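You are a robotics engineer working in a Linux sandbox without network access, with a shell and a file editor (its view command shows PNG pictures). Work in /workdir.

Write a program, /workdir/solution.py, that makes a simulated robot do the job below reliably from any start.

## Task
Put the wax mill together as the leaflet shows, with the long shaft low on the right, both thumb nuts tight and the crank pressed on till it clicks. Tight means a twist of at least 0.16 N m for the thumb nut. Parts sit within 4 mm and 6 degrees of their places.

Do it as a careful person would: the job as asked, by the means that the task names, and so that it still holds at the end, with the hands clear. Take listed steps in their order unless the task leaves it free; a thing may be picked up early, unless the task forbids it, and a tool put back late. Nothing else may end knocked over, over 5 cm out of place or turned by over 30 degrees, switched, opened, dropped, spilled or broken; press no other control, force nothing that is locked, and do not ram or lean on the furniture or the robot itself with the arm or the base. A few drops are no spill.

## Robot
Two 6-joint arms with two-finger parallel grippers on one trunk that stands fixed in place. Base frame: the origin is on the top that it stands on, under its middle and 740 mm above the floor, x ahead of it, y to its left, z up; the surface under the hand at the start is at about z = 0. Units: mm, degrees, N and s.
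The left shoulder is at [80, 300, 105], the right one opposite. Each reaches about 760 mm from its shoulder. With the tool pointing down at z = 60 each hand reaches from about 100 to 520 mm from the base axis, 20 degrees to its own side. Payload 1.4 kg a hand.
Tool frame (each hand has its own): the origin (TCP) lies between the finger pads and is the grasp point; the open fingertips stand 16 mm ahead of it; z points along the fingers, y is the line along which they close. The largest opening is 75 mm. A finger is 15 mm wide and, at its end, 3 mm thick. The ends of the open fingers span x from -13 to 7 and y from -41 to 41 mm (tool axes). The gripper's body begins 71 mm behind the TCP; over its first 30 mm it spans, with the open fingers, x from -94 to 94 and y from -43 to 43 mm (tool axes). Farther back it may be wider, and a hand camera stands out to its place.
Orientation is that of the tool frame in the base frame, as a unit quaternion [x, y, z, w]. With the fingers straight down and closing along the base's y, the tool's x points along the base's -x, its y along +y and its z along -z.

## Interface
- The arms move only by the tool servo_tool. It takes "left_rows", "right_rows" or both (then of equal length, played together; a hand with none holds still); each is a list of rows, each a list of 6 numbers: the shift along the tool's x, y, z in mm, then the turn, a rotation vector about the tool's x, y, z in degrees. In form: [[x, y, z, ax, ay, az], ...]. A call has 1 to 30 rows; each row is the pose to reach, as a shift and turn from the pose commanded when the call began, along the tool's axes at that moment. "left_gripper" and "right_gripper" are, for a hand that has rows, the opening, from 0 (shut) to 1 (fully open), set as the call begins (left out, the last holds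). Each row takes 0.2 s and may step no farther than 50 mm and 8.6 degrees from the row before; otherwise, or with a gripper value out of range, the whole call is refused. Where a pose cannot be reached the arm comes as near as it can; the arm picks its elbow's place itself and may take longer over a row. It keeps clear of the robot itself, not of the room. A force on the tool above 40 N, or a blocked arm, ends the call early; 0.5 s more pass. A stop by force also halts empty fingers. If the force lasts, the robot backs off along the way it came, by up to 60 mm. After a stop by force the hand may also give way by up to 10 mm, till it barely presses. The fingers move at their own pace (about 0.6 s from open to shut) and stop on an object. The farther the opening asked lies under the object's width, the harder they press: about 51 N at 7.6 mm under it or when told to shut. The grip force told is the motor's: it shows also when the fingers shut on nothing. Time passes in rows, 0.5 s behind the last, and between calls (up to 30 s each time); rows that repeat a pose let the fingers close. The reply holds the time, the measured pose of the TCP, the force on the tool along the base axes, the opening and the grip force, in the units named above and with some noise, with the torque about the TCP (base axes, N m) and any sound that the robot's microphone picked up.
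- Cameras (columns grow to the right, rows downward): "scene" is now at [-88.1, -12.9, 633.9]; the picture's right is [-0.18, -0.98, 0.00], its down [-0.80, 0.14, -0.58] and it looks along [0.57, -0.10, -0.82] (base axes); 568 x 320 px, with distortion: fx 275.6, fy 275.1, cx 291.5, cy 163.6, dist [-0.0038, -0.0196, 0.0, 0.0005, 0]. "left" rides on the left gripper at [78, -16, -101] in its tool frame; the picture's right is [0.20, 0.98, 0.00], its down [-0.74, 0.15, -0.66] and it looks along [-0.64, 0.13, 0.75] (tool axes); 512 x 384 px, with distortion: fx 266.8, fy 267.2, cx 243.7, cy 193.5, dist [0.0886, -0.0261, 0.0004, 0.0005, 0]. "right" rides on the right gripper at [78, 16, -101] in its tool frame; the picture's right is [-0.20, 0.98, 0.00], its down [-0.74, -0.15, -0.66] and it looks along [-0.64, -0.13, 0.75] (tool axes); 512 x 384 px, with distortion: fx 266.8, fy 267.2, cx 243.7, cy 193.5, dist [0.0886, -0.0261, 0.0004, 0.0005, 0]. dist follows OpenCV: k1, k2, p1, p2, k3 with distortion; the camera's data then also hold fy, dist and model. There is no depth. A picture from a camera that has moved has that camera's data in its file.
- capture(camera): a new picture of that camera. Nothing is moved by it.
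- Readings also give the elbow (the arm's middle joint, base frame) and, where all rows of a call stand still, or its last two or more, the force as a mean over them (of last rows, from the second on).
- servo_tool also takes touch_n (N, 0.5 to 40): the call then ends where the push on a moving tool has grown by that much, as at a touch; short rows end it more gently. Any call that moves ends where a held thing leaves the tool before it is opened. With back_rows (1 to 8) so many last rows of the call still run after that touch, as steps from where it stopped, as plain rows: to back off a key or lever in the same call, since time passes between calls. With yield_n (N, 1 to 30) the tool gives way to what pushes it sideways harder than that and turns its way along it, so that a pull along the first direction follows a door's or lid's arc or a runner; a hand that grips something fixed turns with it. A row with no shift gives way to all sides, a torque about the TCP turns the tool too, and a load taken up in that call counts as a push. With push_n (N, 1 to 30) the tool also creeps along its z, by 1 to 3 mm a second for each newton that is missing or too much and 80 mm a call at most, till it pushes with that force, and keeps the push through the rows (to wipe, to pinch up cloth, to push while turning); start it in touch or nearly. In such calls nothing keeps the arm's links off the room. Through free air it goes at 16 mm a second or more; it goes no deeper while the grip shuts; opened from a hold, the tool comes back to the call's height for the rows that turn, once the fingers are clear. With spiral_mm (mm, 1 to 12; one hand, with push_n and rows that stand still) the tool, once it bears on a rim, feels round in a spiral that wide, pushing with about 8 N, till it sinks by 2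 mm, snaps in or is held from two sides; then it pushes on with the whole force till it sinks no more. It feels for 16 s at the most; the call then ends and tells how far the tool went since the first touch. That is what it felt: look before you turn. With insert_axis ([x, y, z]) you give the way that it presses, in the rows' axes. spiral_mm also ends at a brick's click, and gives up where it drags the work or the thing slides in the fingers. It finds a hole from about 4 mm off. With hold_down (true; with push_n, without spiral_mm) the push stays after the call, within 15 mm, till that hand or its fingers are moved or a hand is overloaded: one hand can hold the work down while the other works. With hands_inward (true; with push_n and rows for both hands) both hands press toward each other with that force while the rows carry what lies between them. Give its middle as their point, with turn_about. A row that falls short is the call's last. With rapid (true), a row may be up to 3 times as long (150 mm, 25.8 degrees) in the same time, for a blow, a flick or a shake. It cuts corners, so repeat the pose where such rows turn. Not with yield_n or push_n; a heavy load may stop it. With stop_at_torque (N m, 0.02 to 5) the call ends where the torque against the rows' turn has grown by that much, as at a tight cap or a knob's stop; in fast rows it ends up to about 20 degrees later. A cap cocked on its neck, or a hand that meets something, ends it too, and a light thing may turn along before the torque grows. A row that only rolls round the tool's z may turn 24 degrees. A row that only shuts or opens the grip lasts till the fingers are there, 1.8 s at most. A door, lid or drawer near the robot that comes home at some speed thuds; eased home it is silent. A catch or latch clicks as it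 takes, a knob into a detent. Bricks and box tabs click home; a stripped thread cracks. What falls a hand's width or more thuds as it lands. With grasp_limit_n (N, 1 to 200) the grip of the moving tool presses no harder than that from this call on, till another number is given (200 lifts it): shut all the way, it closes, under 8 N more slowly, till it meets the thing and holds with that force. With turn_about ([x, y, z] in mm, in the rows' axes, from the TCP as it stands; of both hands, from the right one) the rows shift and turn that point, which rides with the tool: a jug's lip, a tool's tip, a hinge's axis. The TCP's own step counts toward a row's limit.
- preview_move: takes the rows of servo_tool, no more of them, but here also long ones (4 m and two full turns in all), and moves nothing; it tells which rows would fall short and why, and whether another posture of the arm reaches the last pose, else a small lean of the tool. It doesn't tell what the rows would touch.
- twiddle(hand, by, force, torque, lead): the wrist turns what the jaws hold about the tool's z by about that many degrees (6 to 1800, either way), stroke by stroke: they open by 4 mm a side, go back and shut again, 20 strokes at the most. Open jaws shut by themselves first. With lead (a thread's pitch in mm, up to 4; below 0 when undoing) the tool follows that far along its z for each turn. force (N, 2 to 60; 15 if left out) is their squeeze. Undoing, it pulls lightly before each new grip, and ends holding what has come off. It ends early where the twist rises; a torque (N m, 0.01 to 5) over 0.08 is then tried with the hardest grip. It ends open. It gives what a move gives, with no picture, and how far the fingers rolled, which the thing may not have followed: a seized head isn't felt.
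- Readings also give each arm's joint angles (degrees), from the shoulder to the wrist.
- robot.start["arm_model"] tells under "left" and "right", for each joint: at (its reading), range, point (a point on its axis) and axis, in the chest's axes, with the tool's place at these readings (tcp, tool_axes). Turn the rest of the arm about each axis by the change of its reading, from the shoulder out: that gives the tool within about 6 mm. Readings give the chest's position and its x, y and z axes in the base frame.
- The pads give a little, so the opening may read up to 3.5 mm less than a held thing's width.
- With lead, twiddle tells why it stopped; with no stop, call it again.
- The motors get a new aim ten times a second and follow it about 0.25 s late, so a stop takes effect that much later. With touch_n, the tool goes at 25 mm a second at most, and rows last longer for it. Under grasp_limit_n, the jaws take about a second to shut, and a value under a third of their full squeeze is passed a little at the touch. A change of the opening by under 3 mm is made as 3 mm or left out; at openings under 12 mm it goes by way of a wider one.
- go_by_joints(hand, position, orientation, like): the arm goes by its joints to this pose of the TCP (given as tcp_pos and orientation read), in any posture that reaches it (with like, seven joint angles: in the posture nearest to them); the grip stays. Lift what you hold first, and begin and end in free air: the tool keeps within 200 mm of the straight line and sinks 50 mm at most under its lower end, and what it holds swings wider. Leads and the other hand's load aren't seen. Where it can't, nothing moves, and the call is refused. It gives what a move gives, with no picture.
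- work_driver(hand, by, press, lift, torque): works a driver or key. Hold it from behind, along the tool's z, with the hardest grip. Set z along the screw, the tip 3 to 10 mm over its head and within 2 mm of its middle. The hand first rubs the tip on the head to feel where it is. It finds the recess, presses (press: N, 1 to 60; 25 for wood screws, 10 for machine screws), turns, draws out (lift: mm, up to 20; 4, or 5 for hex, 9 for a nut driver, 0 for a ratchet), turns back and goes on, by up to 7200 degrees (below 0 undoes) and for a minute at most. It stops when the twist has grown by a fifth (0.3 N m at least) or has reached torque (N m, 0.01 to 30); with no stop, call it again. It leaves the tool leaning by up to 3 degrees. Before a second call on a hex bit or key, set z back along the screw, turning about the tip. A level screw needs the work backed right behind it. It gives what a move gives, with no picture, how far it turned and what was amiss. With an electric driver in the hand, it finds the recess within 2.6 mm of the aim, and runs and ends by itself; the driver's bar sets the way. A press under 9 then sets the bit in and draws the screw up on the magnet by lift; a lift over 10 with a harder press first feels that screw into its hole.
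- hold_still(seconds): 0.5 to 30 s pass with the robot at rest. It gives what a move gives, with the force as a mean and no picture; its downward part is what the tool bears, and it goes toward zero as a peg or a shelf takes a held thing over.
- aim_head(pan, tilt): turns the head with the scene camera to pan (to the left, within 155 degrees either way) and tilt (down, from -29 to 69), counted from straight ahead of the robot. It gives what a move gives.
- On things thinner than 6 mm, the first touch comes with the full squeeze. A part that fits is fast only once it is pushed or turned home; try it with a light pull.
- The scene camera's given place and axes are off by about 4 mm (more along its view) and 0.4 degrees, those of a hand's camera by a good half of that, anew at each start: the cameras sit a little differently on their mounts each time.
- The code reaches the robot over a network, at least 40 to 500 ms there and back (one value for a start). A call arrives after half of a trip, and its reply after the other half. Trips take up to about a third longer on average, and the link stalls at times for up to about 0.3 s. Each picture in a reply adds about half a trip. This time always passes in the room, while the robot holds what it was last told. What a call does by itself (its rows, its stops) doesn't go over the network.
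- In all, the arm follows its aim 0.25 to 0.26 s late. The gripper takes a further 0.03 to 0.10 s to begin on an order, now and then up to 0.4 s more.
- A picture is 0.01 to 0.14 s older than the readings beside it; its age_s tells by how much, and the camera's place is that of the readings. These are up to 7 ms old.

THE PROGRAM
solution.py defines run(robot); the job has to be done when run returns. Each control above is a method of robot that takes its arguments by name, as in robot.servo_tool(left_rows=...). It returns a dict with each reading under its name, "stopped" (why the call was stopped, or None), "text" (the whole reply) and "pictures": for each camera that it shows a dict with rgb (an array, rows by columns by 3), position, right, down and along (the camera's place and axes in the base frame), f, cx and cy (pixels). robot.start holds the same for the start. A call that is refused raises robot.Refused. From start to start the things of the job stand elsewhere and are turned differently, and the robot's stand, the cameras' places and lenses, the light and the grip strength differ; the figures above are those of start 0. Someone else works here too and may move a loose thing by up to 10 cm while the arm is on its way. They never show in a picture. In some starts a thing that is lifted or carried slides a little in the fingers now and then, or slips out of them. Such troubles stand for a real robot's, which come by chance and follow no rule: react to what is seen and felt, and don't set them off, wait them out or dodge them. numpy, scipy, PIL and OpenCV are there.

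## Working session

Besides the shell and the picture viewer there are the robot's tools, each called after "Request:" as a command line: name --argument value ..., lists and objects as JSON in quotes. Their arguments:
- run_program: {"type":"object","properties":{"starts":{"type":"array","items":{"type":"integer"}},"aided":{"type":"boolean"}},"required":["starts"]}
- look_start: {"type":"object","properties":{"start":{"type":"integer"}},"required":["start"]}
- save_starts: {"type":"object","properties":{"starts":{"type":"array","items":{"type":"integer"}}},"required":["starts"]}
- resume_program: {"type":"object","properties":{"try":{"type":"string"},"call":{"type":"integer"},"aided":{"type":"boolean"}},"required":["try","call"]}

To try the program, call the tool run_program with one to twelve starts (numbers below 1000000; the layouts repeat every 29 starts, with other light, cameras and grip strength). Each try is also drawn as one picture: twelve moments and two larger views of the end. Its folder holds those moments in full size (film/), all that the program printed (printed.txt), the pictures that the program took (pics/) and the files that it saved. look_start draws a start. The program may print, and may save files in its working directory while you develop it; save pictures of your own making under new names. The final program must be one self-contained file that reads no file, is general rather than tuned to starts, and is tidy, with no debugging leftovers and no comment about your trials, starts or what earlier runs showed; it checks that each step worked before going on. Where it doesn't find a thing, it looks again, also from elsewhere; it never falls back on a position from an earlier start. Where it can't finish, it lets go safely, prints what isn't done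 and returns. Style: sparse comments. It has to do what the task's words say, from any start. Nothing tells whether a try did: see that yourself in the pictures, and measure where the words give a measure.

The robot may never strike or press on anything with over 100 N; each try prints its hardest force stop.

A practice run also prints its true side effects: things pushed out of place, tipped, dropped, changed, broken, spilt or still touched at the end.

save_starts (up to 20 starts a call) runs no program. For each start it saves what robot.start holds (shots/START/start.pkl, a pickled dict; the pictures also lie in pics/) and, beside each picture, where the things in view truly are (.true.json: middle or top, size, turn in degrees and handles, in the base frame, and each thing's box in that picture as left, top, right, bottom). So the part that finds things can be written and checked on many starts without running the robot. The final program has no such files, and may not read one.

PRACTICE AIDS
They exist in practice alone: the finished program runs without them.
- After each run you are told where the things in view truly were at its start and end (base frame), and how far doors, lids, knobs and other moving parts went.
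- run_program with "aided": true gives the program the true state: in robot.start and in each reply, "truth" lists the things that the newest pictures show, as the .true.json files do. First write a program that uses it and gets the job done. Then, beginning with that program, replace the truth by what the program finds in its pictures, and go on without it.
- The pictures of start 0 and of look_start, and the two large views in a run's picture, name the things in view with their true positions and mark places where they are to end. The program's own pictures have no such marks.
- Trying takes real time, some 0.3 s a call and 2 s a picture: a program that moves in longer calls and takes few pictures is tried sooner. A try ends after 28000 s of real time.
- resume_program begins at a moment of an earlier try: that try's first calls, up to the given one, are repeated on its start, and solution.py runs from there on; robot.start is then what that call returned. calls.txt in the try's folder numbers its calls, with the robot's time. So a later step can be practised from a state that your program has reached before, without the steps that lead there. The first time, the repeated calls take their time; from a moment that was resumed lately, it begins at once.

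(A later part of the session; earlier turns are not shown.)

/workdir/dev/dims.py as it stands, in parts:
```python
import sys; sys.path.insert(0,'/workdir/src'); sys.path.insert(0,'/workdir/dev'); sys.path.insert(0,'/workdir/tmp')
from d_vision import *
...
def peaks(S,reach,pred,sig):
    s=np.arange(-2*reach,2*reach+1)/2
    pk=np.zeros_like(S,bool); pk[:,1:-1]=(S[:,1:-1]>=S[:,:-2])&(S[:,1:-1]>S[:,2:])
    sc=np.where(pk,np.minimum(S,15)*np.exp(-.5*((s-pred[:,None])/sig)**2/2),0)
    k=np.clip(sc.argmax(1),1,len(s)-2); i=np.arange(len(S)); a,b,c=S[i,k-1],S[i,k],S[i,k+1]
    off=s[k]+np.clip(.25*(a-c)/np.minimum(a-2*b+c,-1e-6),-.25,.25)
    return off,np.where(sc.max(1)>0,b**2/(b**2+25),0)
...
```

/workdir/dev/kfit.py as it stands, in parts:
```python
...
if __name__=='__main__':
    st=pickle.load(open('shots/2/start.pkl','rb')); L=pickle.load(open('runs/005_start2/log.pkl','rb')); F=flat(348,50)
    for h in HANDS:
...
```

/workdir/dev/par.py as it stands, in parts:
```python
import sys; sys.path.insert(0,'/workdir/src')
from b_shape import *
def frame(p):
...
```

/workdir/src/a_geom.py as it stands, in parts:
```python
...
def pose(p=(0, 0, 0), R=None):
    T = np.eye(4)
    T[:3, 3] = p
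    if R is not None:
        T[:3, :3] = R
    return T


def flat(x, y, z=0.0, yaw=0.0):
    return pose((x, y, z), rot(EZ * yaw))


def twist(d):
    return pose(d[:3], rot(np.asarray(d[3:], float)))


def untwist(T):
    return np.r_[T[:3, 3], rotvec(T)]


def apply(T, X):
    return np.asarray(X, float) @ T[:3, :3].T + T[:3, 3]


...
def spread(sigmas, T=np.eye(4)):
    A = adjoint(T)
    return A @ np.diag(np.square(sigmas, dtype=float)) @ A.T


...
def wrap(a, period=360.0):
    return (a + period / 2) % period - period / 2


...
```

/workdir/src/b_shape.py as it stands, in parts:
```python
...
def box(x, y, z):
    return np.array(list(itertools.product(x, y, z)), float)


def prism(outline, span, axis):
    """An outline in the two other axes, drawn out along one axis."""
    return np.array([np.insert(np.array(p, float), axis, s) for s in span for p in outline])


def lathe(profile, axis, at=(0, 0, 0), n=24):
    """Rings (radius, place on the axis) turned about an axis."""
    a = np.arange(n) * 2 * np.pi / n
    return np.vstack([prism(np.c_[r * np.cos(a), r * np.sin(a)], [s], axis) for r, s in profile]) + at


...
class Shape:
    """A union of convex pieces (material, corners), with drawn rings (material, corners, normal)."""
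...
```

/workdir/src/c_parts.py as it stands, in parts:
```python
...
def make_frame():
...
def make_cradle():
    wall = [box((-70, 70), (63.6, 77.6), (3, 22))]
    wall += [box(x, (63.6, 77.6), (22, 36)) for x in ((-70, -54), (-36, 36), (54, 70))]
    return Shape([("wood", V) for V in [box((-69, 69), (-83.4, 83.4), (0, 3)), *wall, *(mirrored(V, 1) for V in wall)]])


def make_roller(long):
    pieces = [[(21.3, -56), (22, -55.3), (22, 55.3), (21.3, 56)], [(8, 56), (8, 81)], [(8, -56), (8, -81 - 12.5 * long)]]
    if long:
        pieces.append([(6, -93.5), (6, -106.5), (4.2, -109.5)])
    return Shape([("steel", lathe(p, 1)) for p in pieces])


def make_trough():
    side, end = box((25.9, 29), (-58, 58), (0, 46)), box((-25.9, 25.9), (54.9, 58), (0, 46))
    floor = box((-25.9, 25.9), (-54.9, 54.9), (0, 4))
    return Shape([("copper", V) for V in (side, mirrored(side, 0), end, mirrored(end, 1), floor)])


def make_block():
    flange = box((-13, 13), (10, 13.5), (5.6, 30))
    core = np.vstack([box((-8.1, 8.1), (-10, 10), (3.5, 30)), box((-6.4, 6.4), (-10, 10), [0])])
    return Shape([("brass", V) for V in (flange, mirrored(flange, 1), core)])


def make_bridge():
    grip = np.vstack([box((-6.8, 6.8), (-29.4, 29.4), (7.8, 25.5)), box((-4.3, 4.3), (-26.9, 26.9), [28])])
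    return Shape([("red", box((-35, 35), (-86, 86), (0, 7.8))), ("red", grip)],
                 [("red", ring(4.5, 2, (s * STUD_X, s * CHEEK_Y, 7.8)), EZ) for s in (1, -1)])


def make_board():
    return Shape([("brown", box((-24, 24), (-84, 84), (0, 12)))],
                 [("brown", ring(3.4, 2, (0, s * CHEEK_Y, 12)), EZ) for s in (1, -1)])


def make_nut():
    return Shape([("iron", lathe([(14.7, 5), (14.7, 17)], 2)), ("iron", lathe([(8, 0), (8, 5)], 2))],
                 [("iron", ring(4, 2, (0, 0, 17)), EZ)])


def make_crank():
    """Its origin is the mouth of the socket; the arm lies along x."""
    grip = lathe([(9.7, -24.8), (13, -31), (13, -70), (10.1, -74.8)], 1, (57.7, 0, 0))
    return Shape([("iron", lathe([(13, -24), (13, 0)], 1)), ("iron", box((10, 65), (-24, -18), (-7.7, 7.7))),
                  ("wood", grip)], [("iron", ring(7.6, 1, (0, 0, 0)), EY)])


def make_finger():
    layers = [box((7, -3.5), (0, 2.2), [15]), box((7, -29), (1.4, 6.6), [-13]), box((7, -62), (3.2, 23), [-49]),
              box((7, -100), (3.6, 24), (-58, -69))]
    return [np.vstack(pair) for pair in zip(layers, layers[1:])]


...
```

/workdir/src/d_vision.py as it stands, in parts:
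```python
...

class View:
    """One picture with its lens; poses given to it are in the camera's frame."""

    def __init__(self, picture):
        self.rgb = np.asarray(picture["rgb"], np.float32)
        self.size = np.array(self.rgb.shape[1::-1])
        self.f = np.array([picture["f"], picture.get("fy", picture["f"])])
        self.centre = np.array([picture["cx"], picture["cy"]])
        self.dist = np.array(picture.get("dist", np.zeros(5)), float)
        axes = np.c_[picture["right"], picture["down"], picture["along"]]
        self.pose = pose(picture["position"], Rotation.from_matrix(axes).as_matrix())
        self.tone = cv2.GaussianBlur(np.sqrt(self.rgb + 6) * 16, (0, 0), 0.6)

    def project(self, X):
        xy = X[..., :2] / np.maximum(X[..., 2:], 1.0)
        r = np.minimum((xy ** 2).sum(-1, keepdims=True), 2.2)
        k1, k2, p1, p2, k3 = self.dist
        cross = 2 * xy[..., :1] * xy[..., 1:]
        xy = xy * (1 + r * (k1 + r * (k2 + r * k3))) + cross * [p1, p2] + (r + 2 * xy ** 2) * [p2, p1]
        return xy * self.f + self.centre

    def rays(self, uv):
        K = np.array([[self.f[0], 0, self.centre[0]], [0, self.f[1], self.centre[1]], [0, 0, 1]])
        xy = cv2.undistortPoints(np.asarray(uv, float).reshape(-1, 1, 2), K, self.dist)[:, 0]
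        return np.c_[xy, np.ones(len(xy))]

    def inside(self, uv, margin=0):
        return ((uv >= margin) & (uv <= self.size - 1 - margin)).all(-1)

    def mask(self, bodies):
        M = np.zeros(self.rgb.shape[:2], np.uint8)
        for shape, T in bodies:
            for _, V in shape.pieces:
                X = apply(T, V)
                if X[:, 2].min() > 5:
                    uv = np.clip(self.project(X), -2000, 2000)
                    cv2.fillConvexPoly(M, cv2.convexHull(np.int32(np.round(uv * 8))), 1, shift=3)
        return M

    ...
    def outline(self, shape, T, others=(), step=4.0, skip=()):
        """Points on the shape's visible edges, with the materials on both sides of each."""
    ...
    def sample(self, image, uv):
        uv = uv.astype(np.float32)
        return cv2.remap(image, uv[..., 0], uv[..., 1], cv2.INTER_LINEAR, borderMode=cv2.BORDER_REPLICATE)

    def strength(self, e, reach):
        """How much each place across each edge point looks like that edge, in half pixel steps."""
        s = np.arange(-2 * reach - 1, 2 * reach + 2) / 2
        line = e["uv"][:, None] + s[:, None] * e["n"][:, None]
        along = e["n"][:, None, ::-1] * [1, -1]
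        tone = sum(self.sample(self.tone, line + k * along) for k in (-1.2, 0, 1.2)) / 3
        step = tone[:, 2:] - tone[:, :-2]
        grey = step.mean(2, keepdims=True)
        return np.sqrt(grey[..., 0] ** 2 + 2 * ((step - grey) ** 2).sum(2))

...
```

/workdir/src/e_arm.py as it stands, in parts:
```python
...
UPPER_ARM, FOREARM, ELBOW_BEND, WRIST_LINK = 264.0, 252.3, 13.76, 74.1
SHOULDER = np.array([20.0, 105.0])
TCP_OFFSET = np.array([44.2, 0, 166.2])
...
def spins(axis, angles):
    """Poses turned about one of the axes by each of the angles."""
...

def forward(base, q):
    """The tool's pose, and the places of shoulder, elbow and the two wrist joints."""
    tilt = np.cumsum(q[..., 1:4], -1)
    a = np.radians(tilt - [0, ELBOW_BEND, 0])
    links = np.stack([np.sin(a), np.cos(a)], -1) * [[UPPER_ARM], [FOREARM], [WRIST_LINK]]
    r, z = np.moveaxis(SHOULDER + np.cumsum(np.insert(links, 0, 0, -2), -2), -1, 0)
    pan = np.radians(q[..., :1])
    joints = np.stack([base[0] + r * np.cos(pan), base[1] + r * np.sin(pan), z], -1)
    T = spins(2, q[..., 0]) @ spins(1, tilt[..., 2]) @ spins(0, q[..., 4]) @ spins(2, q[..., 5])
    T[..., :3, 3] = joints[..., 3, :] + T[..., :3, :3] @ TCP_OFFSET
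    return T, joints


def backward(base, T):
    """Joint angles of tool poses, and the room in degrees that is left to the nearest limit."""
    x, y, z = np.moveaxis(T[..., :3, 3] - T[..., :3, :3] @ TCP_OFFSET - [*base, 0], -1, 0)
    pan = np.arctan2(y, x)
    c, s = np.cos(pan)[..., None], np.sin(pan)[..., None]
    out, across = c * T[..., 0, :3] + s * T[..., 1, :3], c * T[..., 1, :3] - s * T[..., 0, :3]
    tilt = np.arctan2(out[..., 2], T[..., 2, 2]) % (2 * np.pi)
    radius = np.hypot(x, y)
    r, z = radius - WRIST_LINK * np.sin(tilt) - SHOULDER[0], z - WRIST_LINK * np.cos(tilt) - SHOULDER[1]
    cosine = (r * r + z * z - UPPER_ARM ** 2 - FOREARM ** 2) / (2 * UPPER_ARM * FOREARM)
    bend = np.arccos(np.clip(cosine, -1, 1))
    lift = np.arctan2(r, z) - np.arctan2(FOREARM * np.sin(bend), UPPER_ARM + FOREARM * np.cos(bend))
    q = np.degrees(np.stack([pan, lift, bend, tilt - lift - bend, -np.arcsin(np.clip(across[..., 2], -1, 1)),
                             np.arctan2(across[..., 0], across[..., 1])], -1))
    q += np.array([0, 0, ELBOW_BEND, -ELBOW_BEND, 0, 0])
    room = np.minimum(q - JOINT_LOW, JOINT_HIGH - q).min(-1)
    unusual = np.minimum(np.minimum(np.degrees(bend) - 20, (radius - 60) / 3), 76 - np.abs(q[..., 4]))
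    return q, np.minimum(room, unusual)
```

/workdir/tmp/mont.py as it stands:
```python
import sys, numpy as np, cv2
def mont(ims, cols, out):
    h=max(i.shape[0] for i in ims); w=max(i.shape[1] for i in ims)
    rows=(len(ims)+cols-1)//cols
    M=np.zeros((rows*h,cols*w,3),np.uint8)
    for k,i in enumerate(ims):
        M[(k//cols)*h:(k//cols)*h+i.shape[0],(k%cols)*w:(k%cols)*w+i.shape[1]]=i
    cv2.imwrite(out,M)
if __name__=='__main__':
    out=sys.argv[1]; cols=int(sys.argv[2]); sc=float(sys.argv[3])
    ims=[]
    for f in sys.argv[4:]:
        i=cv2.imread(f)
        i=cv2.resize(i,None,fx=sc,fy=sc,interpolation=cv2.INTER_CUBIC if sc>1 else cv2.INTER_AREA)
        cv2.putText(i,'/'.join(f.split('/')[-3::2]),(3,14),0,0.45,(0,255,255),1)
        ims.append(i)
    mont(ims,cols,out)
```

View /workdir/tmp/a.png

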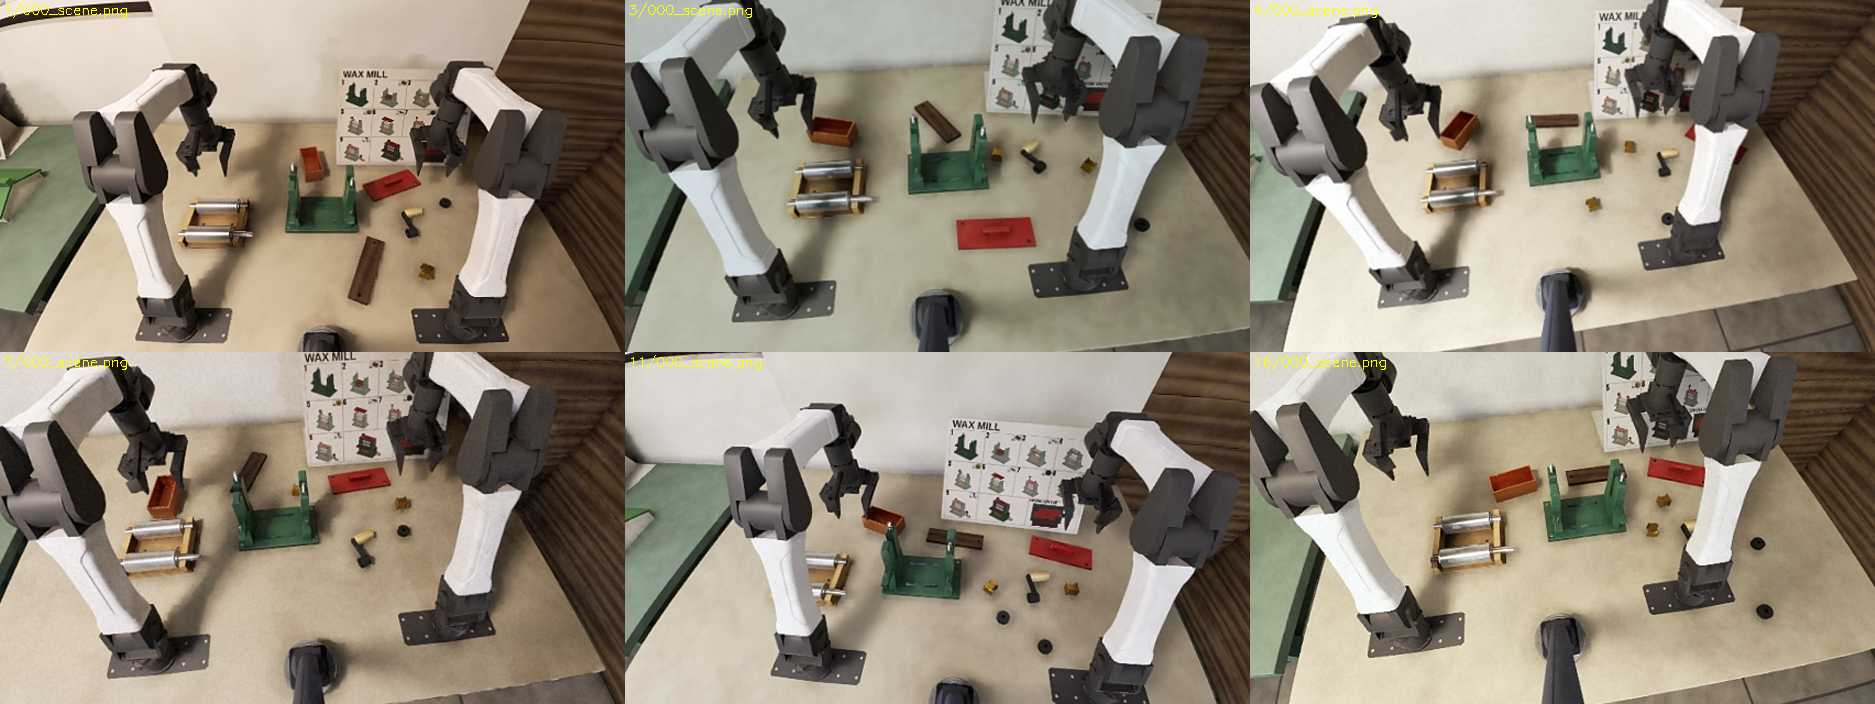

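```bash
cd /workdir && python3 - <<'E'
import sys; sys.path.insert(0,'src'); sys.path.insert(0,'dev')
from dims import *
import json
st=pickle.load(open('shots/0/start.pkl','rb')); print(st['pictures']['left']['right'].tolist() if hasattr(st['pictures']['left']['right'],'tolist') else st['pictures']['left']['right'], list(st['pictures']['left']['position']))
for n,pts in {0:[(276,300,20),(249,300,20),(303,300,20),(276,283,20),(358,247,4),(455,232,4),(460,260,4),(361,280,4)]}.items():
    v=View(st['pictures']['scene'])
    for u,w,z in pts:
        d=v.pose[:3,:3]@v.rays([(u,w)])[0]; o=v.pose[:3,3]; print(u,w,o+d*(z-o[2])/d[2])
# leaflet corners
ims=[]
for n in (1,11,0,4):
    st=pickle.load(open(f'shots/{n}/start.pkl','rb')); v=View(st['pictures']['scene'])
    t=[t for t in json.load(open(f'shots/{n}/pics/000_scene.true.json'))['things'] if t['name']=='leaflet'][0]; print(t)
    T=inv(v.pose)@flat(*t['centre'][:2],0,t['yaw']+90)
    im=cv2.resize(v.rgb[:,:,::-1].astype(np.uint8),None,fx=3,fy=3,interpolation=cv2.INTER_CUBIC)
    for X in [(-96,210,0),(-96,-210,0),(96,210,0),(96,-210,0)]+[(x,s*210,265) for x in (-40,0,40) for s in(1,-1)]:
        u=v.project(apply(T,X)); cv2.circle(im,tuple(np.int32((u+.5)*3)),3,(255,0,255),-1)
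    u=v.project(apply(T,(0,0,130)))*3; x=int(max(0,u[0]-380)); ims.append(im[:560,x:x+760])
mont(ims,2,'tmp/a.png')
E
```

```text
[-0.2053, 0.9787, -0.0033] [np.float64(319.2), np.float64(281.8), np.float64(234.4)]
276 300 [11.01  1.24 20.  ]
249 300 [20.57 55.05 20.  ]
303 300 [  1.39 -52.53  20.  ]
276 283 [43.12 -3.49 20.  ]
358 247 [  90.43 -200.7     4.  ]
455 232 [  83.44 -440.4     4.  ]
460 260 [  20.28 -418.1     4.  ]
361 280 [  20.08 -184.58    4.  ]
{'name': 'leaflet', 'centre': [644.0, -262.0, 133.0], 'size': [420.0, 193.0, 265.0], 'yaw': -91.0, 'tilt': 0, 'foot_top_z': [0.0, 265.0], 'box': [304, 62, 428, 151]}
{'name': 'leaflet', 'centre': [595.0, -143.0, 133.0], 'size': [420.0, 193.0, 265.0], 'yaw': -94.0, 'tilt': 0, 'foot_top_z': [0.0, 265.0], 'box': [288, 59, 426, 165]}
{'name': 'leaflet', 'centre': [634.0, -271.0, 133.0], 'size': [420.0, 193.0, 265.0], 'yaw': -95.0, 'tilt': 0, 'foot_top_z': [0.0, 265.0], 'box': [259, 3, 403, 115]}
{'name': 'leaflet', 'centre': [593.0, -388.0, 133.0], 'size': [420.0, 193.0, 265.0], 'yaw': -94.0, 'tilt': 0, 'foot_top_z': [0.0, 265.0], 'box': [307, 5, 450, 109]}
```

View /workdir/tmp/a.png

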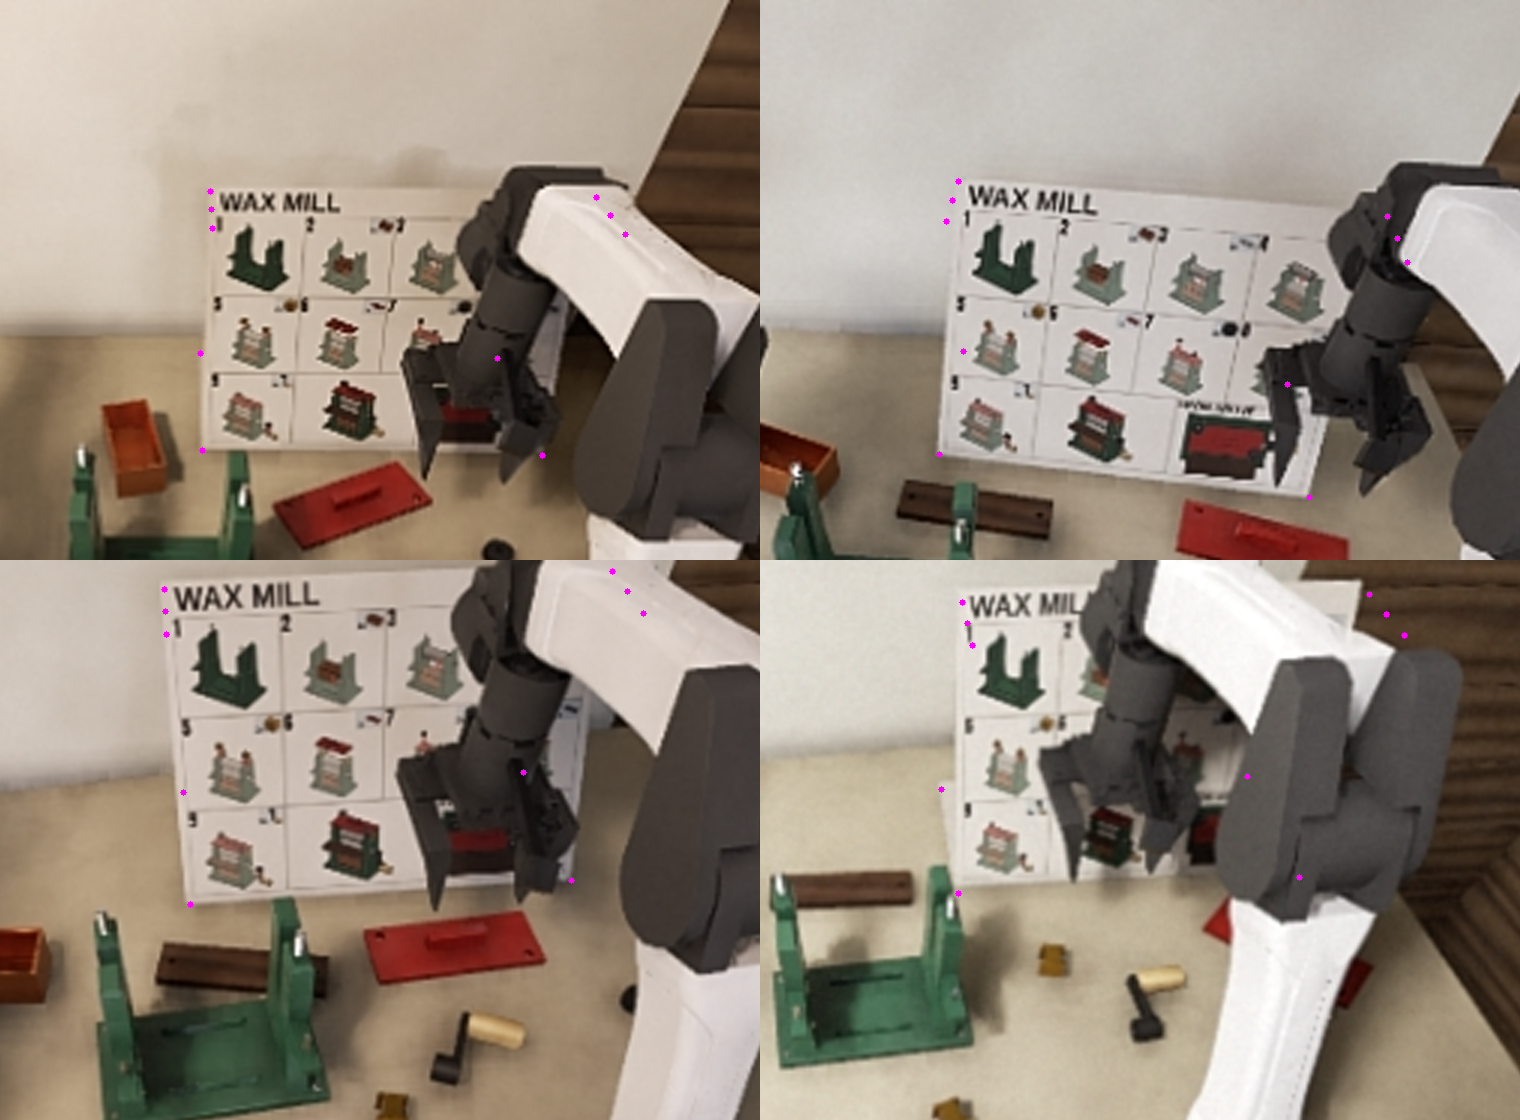

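```bash
cd /workdir && python3 - <<'E'
import re
s=open('src/c_parts.py').read()
i=s.index('def make_finger():')
s=s[:i]+'''def make_fingers(opening):
    layers = [box((7, -3.5), (0, 2.2), [15]), box((7, -29), (1.4, 6.6), [-13]), box((7, -62), (3.2, 23), [-49]),
              box((7, -100), (3.6, 24), (-58, -69))]
    return [("finger", (np.vstack(pair) + EY * opening / 2) * [1, s, 1])
            for s in (1, -1) for pair in zip(layers, layers[1:])]


def plain(*pieces):
    return Shape([("robot", V) for V in pieces])


SHAPES = dict(frame=make_frame(), cradle=make_cradle(), trough=make_trough(), long=make_roller(True),
              short=make_roller(False), block=make_block(), bridge=make_bridge(), board=make_board(), nut=make_nut(),
              crank=make_crank(), leaflet=Shape([("paper", prism([(-96, 0), (42, 265), (96, 0)], (-210, 210), 1))]))
FINGERS = [Shape(make_fingers(0)[:3]), Shape(make_fingers(0)[3:])]
OPEN_FINGERS = Shape(make_fingers(75))
PALM = plain(box((-94, 9), (-43, 43), (-100, -64)))
HAND = {hand: plain(PALM.corners, lathe([(30, -100), (30, -195)], 2, (-44, 0, 0), 8),
                    box((-16, 80), (s * 16 - 14, s * 16 + 14), (-132, -118)),
                    prism([(66, -108), (80, -96), (94, -108), (94, -126), (66, -126)], (s * 16 - 13, s * 16 + 13), 1))
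        for hand, s in zip(HANDS, (-1, 1))}
LINKS = [plain(box((-36, 36), (-36, 36), (-30, 200)), box((-40, 40), (-50, 50), (200, 300))),
         plain(prism([(-35, -30), (35, -30), (33, 280), (-33, 280), (-85, 0)], (-38, 38), 1)),
         plain(box((-48, 48), (-36, 36), (0, 105)))]
ARM_FOOT = plain(box((-42, 42), (-104, 104), (0, 8)), lathe([(50, 0), (50, 140)], 2, n=10))
HEAD_POLE = plain(lathe([(58, 0), (58, 45)], 2, (-5, 0, 0), 10), box((-110, 30), (-35, 35), (45, 570)))


def fingers(opening):
    return [(FINGERS[0], pose((0, opening / 2, 0))), (FINGERS[1], pose((0, -opening / 2, 0)))]
'''
open('src/c_parts.py','w').write(s)

s=open('src/e_arm.py').read()
i=s.index('def forward'); j=s.index('def backward')
s=s[:i]+'''def forward(base, q):
    """The poses of upper arm, forearm, wrist and tool."""
    tilt = np.cumsum(q[..., 1:4], -1) - [0, ELBOW_BEND, 0]
    links = spins(2, q[..., :1]) @ spins(1, tilt)
    tool = links[..., 2, :, :] @ spins(0, q[..., 4]) @ spins(2, q[..., 5])
    pan = np.radians(q[..., 0])
    at = np.stack([base[0] + SHOULDER[0] * np.cos(pan), base[1] + SHOULDER[0] * np.sin(pan), SHOULDER[1] + 0 * pan], -1)
    for k, length in enumerate((UPPER_ARM, FOREARM, WRIST_LINK)):
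        links[..., k, :3, 3] = at
        at = at + length * links[..., k, :3, 2]
    tool[..., :3, 3] = at + tool[..., :3, :3] @ TCP_OFFSET
    return tool, links


'''+s[j:]
open('src/e_arm.py','w').write(s)

s=open('src/d_vision.py').read()
i=s.index('class View:')
s=s[:i]+'''# Bounds of log(red / green), log(blue / green) and log brightness, each against the table top's.
COLOURS = dict(green=[(-3, -0.22), (-0.7, 0.45), (-3.5, 0.4)],
               copper=[(0.42, 3), (-3, -0.3), (-3.5, 0.4)],
               brass=[(0.1, 0.75), (-3, -0.5), (-3, 0.4)],
               red=[(0.55, 3), (-0.4, 0.6), (-3, 0.4)],
               brown=[(0.13, 0.6), (-0.45, 0.2), (-3, -0.6)],
               iron=[(-0.3, 0.12), (-0.1, 0.6), (-4, -0.75)],
               paper=[(-0.2, 0.05), (0.07, 0.5), (-0.7, 0.8)],
               steel=[(-0.3, 0.05), (0.06, 0.6), (-1.2, 1)],
               wood=[(0.02, 0.35), (-0.8, -0.1), (-1.0, 0.5)])
SOFTNESS = np.array([0.03, 0.04, 0.1], np.float32)
SURE_COLOURS = ("green", "copper", "brass", "red", "brown", "iron")


def likeness(tint, material):
    low, high = np.array(COLOURS[material], np.float32).T
    room = (np.minimum(tint - low, high - tint) / SOFTNESS).min(-1)
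    return 0.5 + 0.5 * np.tanh(room / 2)


'''+s[i:]
s=s.replace('''        self.tone = cv2.GaussianBlur(np.sqrt(self.rgb + 6) * 16, (0, 0), 0.6)
''','''        self.tone = cv2.GaussianBlur(np.sqrt(self.rgb + 6) * 16, (0, 0), 0.6)
        mix = np.array([[1, -1, 0], [0, -1, 1], [1 / 3, 1 / 3, 1 / 3]], np.float32)
        self.tint = cv2.transform(np.log(cv2.GaussianBlur(self.rgb, (0, 0), 0.7) + 3), mix)
''')
i=s.index('    def strength(')
s=s[:i]+'''    def peaks(self, e, reach, count=6):
        """The places across each edge point that look most like that edge, and how much they do."""
        s = np.arange(-2 * reach - 5, 2 * reach + 6) / 2
        line = e["uv"][:, None] + s[:, None] * e["n"][:, None]
        along = e["n"][:, None, ::-1] * [1, -1]
        tone = sum(self.sample(self.tone, line + k * along) for k in (-1.2, 0, 1.2)) / 3
        step = tone[:, 5:-3] - tone[:, 3:-5]
        grey = step.mean(2, keepdims=True)
        S = np.sqrt(grey[..., 0] ** 2 + 2 * ((step - grey) ** 2).sum(2))
        worth = S ** 2 / (S ** 2 + 20)
        tint = self.sample(self.tint, line)
        for material in SURE_COLOURS:
            rows = np.flatnonzero((e["sides"] == material).any(0))
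            if len(rows):
                p = likeness(tint[rows], material)
                a, b = (e["sides"][k, rows, None] == material for k in (0, 1))
                before, after = p[:, :-8], p[:, 8:]
                fits = np.where(a, before, 1 - 0.75 * before) * np.where(b, after, 1 - 0.75 * after)
                worth[rows] *= 0.1 + 0.9 * fits
        a, b, c = S[:, :-2], S[:, 1:-1], S[:, 2:]
        worth = np.where((b >= a) & (b > c) & self.inside(line[:, 5:-5], 1), worth[:, 1:-1], 0)
        place = s[5:-5] + np.clip(0.25 * (a - c) / np.minimum(a - 2 * b + c, -1e-6), -0.25, 0.25)
        best = np.argsort(-worth * (1 + 0.002 * b), 1)[:, :count]
        return np.take_along_axis(place, best, 1), np.take_along_axis(worth, best, 1)

    def slopes(self, e, T):
        """Pixels that each edge point moves across its edge for a small motion of the shape."""
        X = apply(T, e["X"])
        g = np.stack([((self.project(X + 0.01 * a) - self.project(X)) * e["n"]).sum(1) for a in T[:3, :3].T], 1) * 100
        return np.c_[g, np.cross(e["X"], g) * np.pi / 180]

    def fit(self, shape, T, cov, others=()):
        """Moves a shape, whose pose is known within cov, onto its edges.

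        Returns the motion, its covariance, the share of the edges that was met and their length in pixels."""
        firm, d, doubt = inv(cov), np.zeros(6), cov
        extent = np.ptp(np.clip(self.project(apply(T, shape.corners)), 0, self.size), axis=0).sum()
        step = float(np.clip(extent / 70, 1.5, 6))
        for turn in range(4):
            now = T @ twist(d)
            e = self.outline(shape, now, others, step)
            if e is None:
                return np.zeros(6), cov, 0.0, 0.0
            J = self.slopes(e, now)
            sigma = np.sqrt(((J @ doubt) * J).sum(1)).max()
            reach = int(np.clip(2.6 * sigma + 3, 4, 60))
            place, worth = self.peaks(e, reach, min(reach // 2 + 2, 9))
            weight = e["weight"] * min(step / 4, 40 / e["weight"].sum())
            moves = np.zeros((1, 6))
            if sigma > 1.5:
                moves = np.random.default_rng(turn).multivariate_normal(np.zeros(6), doubt * 1.3, 3000)
                moves[:300] *= 0.3
                s = np.arange(-reach, reach + 1)
                blur = np.clip(sigma / 5, 1.2, 3.5)
                table = (worth[..., None] * np.exp(-0.5 * ((s - place[..., None]) / blur) ** 2)).max(1)
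                index = np.clip(np.rint(moves @ J.T).astype(int) + reach, 0, 2 * reach)
                score = table[np.arange(len(J)), index] @ weight - 0.2 * (((d + moves) @ firm) * (d + moves)).sum(1)
                moves = moves[np.argsort(-score)[:24]]
            for width in np.geomspace(np.clip(sigma / 3, 1.2, 4), 0.7, 9):
                miss = place - (moves @ J.T)[..., None]
                near = worth * np.exp(-0.5 * (miss / width) ** 2)
                share = near / (near.sum(2, keepdims=True) + 0.2) * (weight / width ** 2)[:, None]
                H = (J.T * share.sum(2)[:, None]) @ J + firm
                pull = (share * miss).sum(2) @ J - (d + moves) @ firm
                moves = moves + np.linalg.solve(H, pull[..., None])[..., 0]
            met = (worth * np.exp(-0.5 * (place - (moves @ J.T)[..., None]) ** 2 / 1.2)).max(2)
            best = np.argmax(met @ weight - 0.2 * (((d + moves) @ firm) * (d + moves)).sum(1))
            d = untwist(now @ twist(moves[best]) if turn < 0 else twist(d) @ twist(moves[best]))
            doubt = 2 * inv(H[best]) + 0.01 * cov
            if turn and np.abs(J @ moves[best]).max() < 1:
                break
        return d, inv(H[best]), met[best] @ weight / weight.sum(), len(J) * step
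'''
s=s.replace("untwist(now @ twist(moves[best]) if turn < 0 else twist(d) @ twist(moves[best]))","untwist(twist(d) @ twist(moves[best]))")
open('src/d_vision.py','w').write(s)
E
cat > src/f_world.py <<'E'
from e_arm import *


# ---------------------------------------------------------------- what is known of arms and things

# Errors of an arm: six joint offsets, the give of three joints, what is left at the tool, the camera's mount.
OFFSETS, GIVE, REST, MOUNT = slice(0, 6), slice(6, 9), slice(9, 15), slice(15, 21)
REST_SIGMA = np.array([0.7, 0.7, 0.7, 0.2, 0.2, 0.2])
ARM_SIGMA = np.r_[[1.6] * 6, [0.2] * 3, REST_SIGMA, [2.0] * 3, [0.3] * 3]
HEAD_SIGMA = np.r_[[0] * 15, 3, 3, 6, [0.4] * 3]
MASS = dict(long=0.3, short=0.3, trough=0.1, bridge=0.1, board=0.05, crank=0.1)


class Thing:
    """Its pose is in the base frame or, while it is held, in that tool's frame."""

    def __init__(self, kind, T):
        self.kind, self.shape, self.T = kind, SHAPES[kind], T
        self.hand, self.fitted = None, False


class Arm:
    def __init__(self, hand, start):
        self.hand, self.side = hand, 1 if hand == "left" else -1
        self.base = (np.array(start["arm_model"][hand]["point"][0]) + start["chest position"])[:2]
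        self.errors, self.load = np.zeros(21), None
        self.errors[GIVE] = 0.3
        self.take_readings(start)
        self.aim = self.read
        self.mount = inv(self.read) @ View(start["pictures"][hand]).pose

    def take_readings(self, reply):
        R = Rotation.from_quat(reply[self.hand + "_orientation"]).as_matrix()
        self.read, self.opening = pose(reply[self.hand + "_tcp_pos"], R), reply[self.hand + "_opening"]
        self.force, self.torque = (np.array(reply[self.hand + k]) for k in ("_force", "_wrist_torque"))

    def offsets(self, q, errors):
        """True less read joint angles; the pitch joints give under the weight that they carry."""
        tool, links = forward(self.base, q)
        out = np.array([*rot(EZ * q[0])[:2, 0], 0])
        r = np.r_[links[:, :3, 3] @ out, apply(tool, [(-44.2, 0, -166.2), (-44, 0, -100), (0, 0, 0)]) @ out]
        at = np.r_[(r[:3] + r[1:4]) / 2, r[3:]]
        mass = np.array([1.2, 1.0, 0.4, 0.4, 0.7, MASS.get(self.load.kind, 0) if self.load else 0])
        torque = [mass[k:] @ (at[k:] - r[k]) * 9.81e-3 for k in range(3)]
        return errors[OFFSETS] + np.r_[0, errors[GIVE] * torque, 0, 0]

    def true(self, read=None, errors=None):
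        errors = self.errors if errors is None else errors
        q = backward(self.base, self.read if read is None else read)[0]
        return forward(self.base, q + self.offsets(q, errors))[0] @ twist(errors[REST])

    def as_read(self, T):
        q = backward(self.base, T @ inv(twist(self.errors[REST])))[0]
        return forward(self.base, q - self.offsets(q - self.offsets(q, self.errors), self.errors))[0]

    def camera(self, given, errors):
        return self.true(given @ inv(self.mount), errors) @ self.mount @ twist(errors[MOUNT])

    def joints(self):
        return backward(self.base, self.true())[0]

    def bodies(self):
        tool, links = forward(self.base, self.joints())
        hand = [(HAND[self.hand], tool)] + [(shape, tool @ T) for shape, T in fingers(self.opening)]
        return hand + list(zip(LINKS, links))


class Head:
    hand = "scene"

    def __init__(self):
        self.errors = np.zeros(21)

    @staticmethod
    def camera(given, errors):
        return given @ twist(errors[MOUNT])


class World:
    """A Kalman filter over the errors of arms and cameras and the poses of the things."""

    def __init__(self, start):
        self.arms, self.head = [Arm(hand, start) for hand in HANDS], Head()
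        self.things, self.slots, self.cov, self.white = [], {}, np.zeros((0, 0)), {}
        for arm in self.arms:
            self.assume(arm, np.diag(ARM_SIGMA ** 2))
        self.assume(self.head, np.diag(HEAD_SIGMA ** 2))
        self.fixtures = [(ARM_FOOT, flat(*arm.base)) for arm in self.arms] + [(HEAD_POLE, np.eye(4))]

    def assume(self, key, cov):
        if key not in self.slots:
            self.slots[key] = np.arange(len(cov)) + len(self.cov)
            self.cov = np.pad(self.cov, (0, len(cov)))
        i = self.slots[key]
        self.cov[i] = self.cov[:, i] = 0
        self.cov[np.ix_(i, i)] = cov

    def loosen(self, key, cov, part=slice(None)):
        i = self.slots[key][part]
        self.cov[np.ix_(i, i)] += cov

    def travelled(self, arm, way):
        keep, i = np.exp(-way / 200), self.slots[arm][REST]
        arm.errors[REST] *= keep
        self.cov[i] *= keep
        self.cov[:, i] *= keep
        self.loosen(arm, np.diag(REST_SIGMA ** 2) * (1 - keep ** 2), REST)

    def lay(self, thing, T, shift, turn):
        """Takes the thing to lie on the table, within so many mm and degrees."""
        thing.T, thing.hand = T, None
        self.assume(thing, spread([shift, shift, 0.1, 0.1, 0.1, turn], pose(R=T[:3, :3].T)))
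        if thing not in self.things:
            self.things.append(thing)

    def of_kind(self, *kinds):
        return [t for t in self.things if t.kind in kinds]

    @staticmethod
    def place(thing):
        return thing.T if thing.hand is None else thing.hand.true() @ thing.T

    def shot(self, eye, picture):
        """A picture, with its colours set against the table's."""
        view = View(picture)
        view.eye = eye
        uv = np.stack(np.meshgrid(*(np.arange(3, n, 6) for n in view.size)), -1).reshape(-1, 2)
        X = self.on_table(view, uv)
        bare = (X[:, 0] > -100) & (X[:, 0] < 700) & (np.abs(X[:, 1]) < 600)
        bare &= view.mask(self.in_view(view))[uv[:, 1], uv[:, 0]] == 0
        tint = view.tint[uv[bare, 1], uv[bare, 0]]
        if len(tint) > 400 or eye not in self.white:
            self.white[eye] = np.median(tint[tint[:, 2] > np.percentile(tint[:, 2], 30)], 0)
        view.tint -= self.white[eye]
        return view

    @staticmethod
    def on_table(view, uv, height=0.0):
        C = view.eye.camera(view.pose, view.eye.errors)
        D = view.rays(uv) @ C[:3, :3].T
        return C[:3, 3] + D * (height - C[2, 3]) / np.minimum(D[:, 2:], -1e-3)

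    def seen_from(self, view, thing, errors):
        eye = view.eye
        if thing.hand is eye:
            return inv(eye.mount @ twist(errors[MOUNT])) @ thing.T
        return inv(eye.camera(view.pose, errors)) @ self.place(thing)

    def in_view(self, view, but=None):
        """Everything that may hide something, in the camera's frame."""
        eye = view.eye
        bodies = [(t.shape, self.seen_from(view, t, eye.errors)) for t in self.things if t is not but]
        C = inv(eye.camera(view.pose, eye.errors))
        robot = self.fixtures + [body for arm in self.arms if arm is not eye for body in arm.bodies()]
        bodies += [(shape, C @ T) for shape, T in robot]
        if eye is not self.head:
            C = inv(eye.mount @ twist(eye.errors[MOUNT]))
            bodies += [(shape, C @ T) for shape, T in fingers(eye.opening) + [(PALM, np.eye(4))]]
        return [(shape, T) for shape, T in bodies if view.may_show(shape, T)]

    def match(self, view, thing, others=None):
        """Fits a thing to a picture without taking the result over."""
        eye = view.eye
        T = self.seen_from(view, thing, eye.errors)
        G = np.zeros((6, len(self.cov)))
        for k, i in enumerate(self.slots[eye]):
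            if self.cov[i, i] > 0:
                G[:, i] = untwist(inv(T) @ self.seen_from(view, thing, eye.errors + 0.02 * np.eye(21)[k])) * 50
        G[:, self.slots[thing]] = np.eye(6)
        before = G @ self.cov @ G.T + np.diag([0.2, 0.2, 0.2, 0.05, 0.05, 0.05]) ** 2
        others = self.in_view(view, thing) if others is None else others
        d, after, share, length = view.fit(thing.shape, T, before, others)
        return dict(G=G, before=before, after=after, d=d, share=share, length=length)

    def accept(self, m):
        gain = self.cov @ m["G"].T @ inv(m["before"])
        self.cov -= gain @ (m["before"] - m["after"]) @ gain.T
        change = gain @ m["d"]
        for key, i in self.slots.items():
            if isinstance(key, Thing):
                key.T = key.T @ twist(change[i])
            else:
                key.errors += change[i]

    def observe(self, view, thing, least=0.45):
        """Takes over what the picture shows of a thing; tells whether it was there."""
        m = self.match(view, thing)
        if m["share"] > least:
            self.accept(m)
        return m["share"] > least
E
python3 - <<'E'
s=open('/workdir/src/d_vision.py').read()
s=s.replace('''    def mask(self, bodies):''','''    def may_show(self, shape, T):
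        X = apply(T, box(*zip(shape.low, shape.high)))
        slack = X[:, 2:] * (self.size / 2 + 40) / self.f
        return not ((X[:, :2] > slack).all(0) | (X[:, :2] < -slack).all(0)).any() and X[:, 2].max() > 0

    def mask(self, bodies):''')
open('/workdir/src/d_vision.py','w').write(s)
E
cat > dev/viz.py <<'E'
import sys; sys.path[:0]=['/workdir/src','/workdir/dev','/workdir/tmp']
from f_world import *
from mont import mont
import pickle,json,time
np.set_printoptions(linewidth=200,suppress=True,precision=2)
def overlay(v,items,sc=2,label='',gamma=.7):
    im=(255*(v.rgb[:,:,::-1]/255)**gamma).astype(np.uint8); im=cv2.resize(im,None,fx=sc,fy=sc,interpolation=cv2.INTER_CUBIC)
    for (shape,T,oth),col in zip(items,[(255,0,255),(255,255,0),(0,255,255),(255,0,0)]*9):
        e=v.outline(shape,T,oth,3)
        if e is None: continue
        for u in e['uv']:
            x,y=np.round((u+.5)*sc-.5).astype(int); im[y,x]=col
            if sc>1.5: im[y:y+2,x:x+1]=col
    if v.size[0]==512: im=im[::-1,::-1].copy()
    cv2.putText(im,label,(3,14),0,0.5,(0,255,255),1)
    return im
def truth_pose(t):
    n=t['name']; x,y,_=t['centre']; yaw=t['yaw']
    k={'copper trough':'trough','long shaft roller':'long','short shaft roller':'short','bearing block':'block','bridge plate':'bridge','feed board':'board','thumb nut':'nut','mill crank':'crank','leaflet':'leaflet'}[n]
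    if k=='crank': return k,flat(x,y,13,yaw)@pose((-29,37,0))
    if k=='leaflet': return k,flat(x,y,0,yaw+90)
    if k in('long','short'): return k,flat(x,y,t['centre'][2],wrap(yaw-90,180))@pose((0,14.25*(k=='long'),0))
    return k,flat(x,y,0,yaw-90)
E
cat > tmp/t.py <<'E'
from viz import *
st=pickle.load(open('shots/2/start.pkl','rb')); L=pickle.load(open('runs/005_start2/log.pkl','rb'))
W=World(st); F=Thing('frame',None); W.lay(F,flat(345,53,0,1),5,1)
ims=[]; prev={}
for i,e in enumerate(L):
    a=W.arms[HANDS.index(e['cam'])]; 
    for b in W.arms: b.take_readings(e['last'])
    W.travelled(a,300)
    t=time.time(); v=W.shot(a,e['pic']); t1=time.time(); m=W.match(v,F); t2=time.time()
    print(i,e['cam'][0],'d',m['d'],'sd',np.sqrt(np.diag(m['before'])),'->',np.sqrt(np.diag(m['after'])),'%.2f %d'%(m['share'],m['length']),'t %.2f %.2f'%(t1-t,t2-t1))
    if m['share']>.4: W.accept(m)
    ims.append(overlay(v,[(F.shape,W.seen_from(v,F,a.errors),W.in_view(v,F))],.75,str(i)))
for a in W.arms: print(a.errors); print(np.sqrt(np.diag(W.cov))[W.slots[a]])
print(untwist(F.T))
mont(ims,5,'tmp/a.png')
E
export OMP_NUM_THREADS=1; PYTHONPATH=dev python3 tmp/t.py
```

```text
Traceback (most recent call last):
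  File "/workdir/tmp/t.py", line 1, in <module>
    from viz import *
  File "/workdir/dev/viz.py", line 2, in <module>
    from f_world import *
  File "/workdir/src/f_world.py", line 1, in <module>
    from e_arm import *
  File "/workdir/src/e_arm.py", line 1, in <module>
    from d_vision import *
  File "/workdir/src/d_vision.py", line 1, in <module>
    from c_parts import *
  File "/workdir/src/c_parts.py", line 1, in <module>
    from b_shape import *
  File "/workdir/src/b_shape.py", line 1, in <module>
    from a_geom import *
  File "/workdir/src/a_geom.py", line 4, in <module>
    import cv2
ModuleNotFoundError: No module named 'cv2'
```

```bash
cd /workdir && cat >> tmp/t.py <<'E'
ims=[]
for i in (0,3,6,9,14,17):
    e=L[i]; a=W.arms[HANDS.index(e['cam'])]
    for b in W.arms: b.take_readings(e['last'])
    W.travelled(a,300); v=W.shot(a,e['pic']); W.observe(v,F,.3)
    ims.append(overlay(v,[(F.shape,W.seen_from(v,F,a.errors),W.in_view(v,F))],1.25,str(i)))
    M=cv2.erode(v.mask([(F.shape,W.seen_from(v,F,a.errors))])&~cv2.dilate(v.mask(W.in_view(v,F)),np.ones((9,9))),np.ones((5,5)))>0
    print(W.white[a],np.percentile(v.tint[M],[3,20,50,80,97],axis=0).T.ravel())
mont(ims,3,'tmp/a.png')
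E
./py tmp/t.py | tail -6
```

```text
[ 0.11 -0.19  5.13] [-0.7  -0.51 -0.41 -0.28 -0.07 -0.35 -0.22 -0.14 -0.1  -0.01 -2.55 -1.78 -1.32 -0.8  -0.48]
[ 0.11 -0.19  4.97] [-0.67 -0.52 -0.4  -0.25 -0.07 -0.24 -0.13 -0.07  0.01  0.06 -2.04 -1.43 -1.06 -0.81 -0.43]
[ 0.11 -0.17  5.12] [-0.52 -0.38 -0.29 -0.23 -0.14 -0.4  -0.34 -0.26 -0.2  -0.   -2.38 -1.93 -1.68 -1.52 -0.37]
[ 0.11 -0.17  5.08] [-0.58 -0.4  -0.29 -0.23 -0.14 -0.41 -0.35 -0.28 -0.21 -0.   -2.46 -1.95 -1.71 -1.57 -0.42]
[ 0.05 -0.16  5.21] [-0.59 -0.49 -0.37 -0.16 -0.05 -0.24 -0.12 -0.08 -0.03  0.03 -2.12 -1.47 -1.1  -0.8  -0.42]
[ 0.07 -0.18  5.02] [-0.59 -0.48 -0.44 -0.4  -0.33 -0.19 -0.17 -0.15 -0.13 -0.07 -1.44 -1.06 -0.96 -0.9  -0.66]
```

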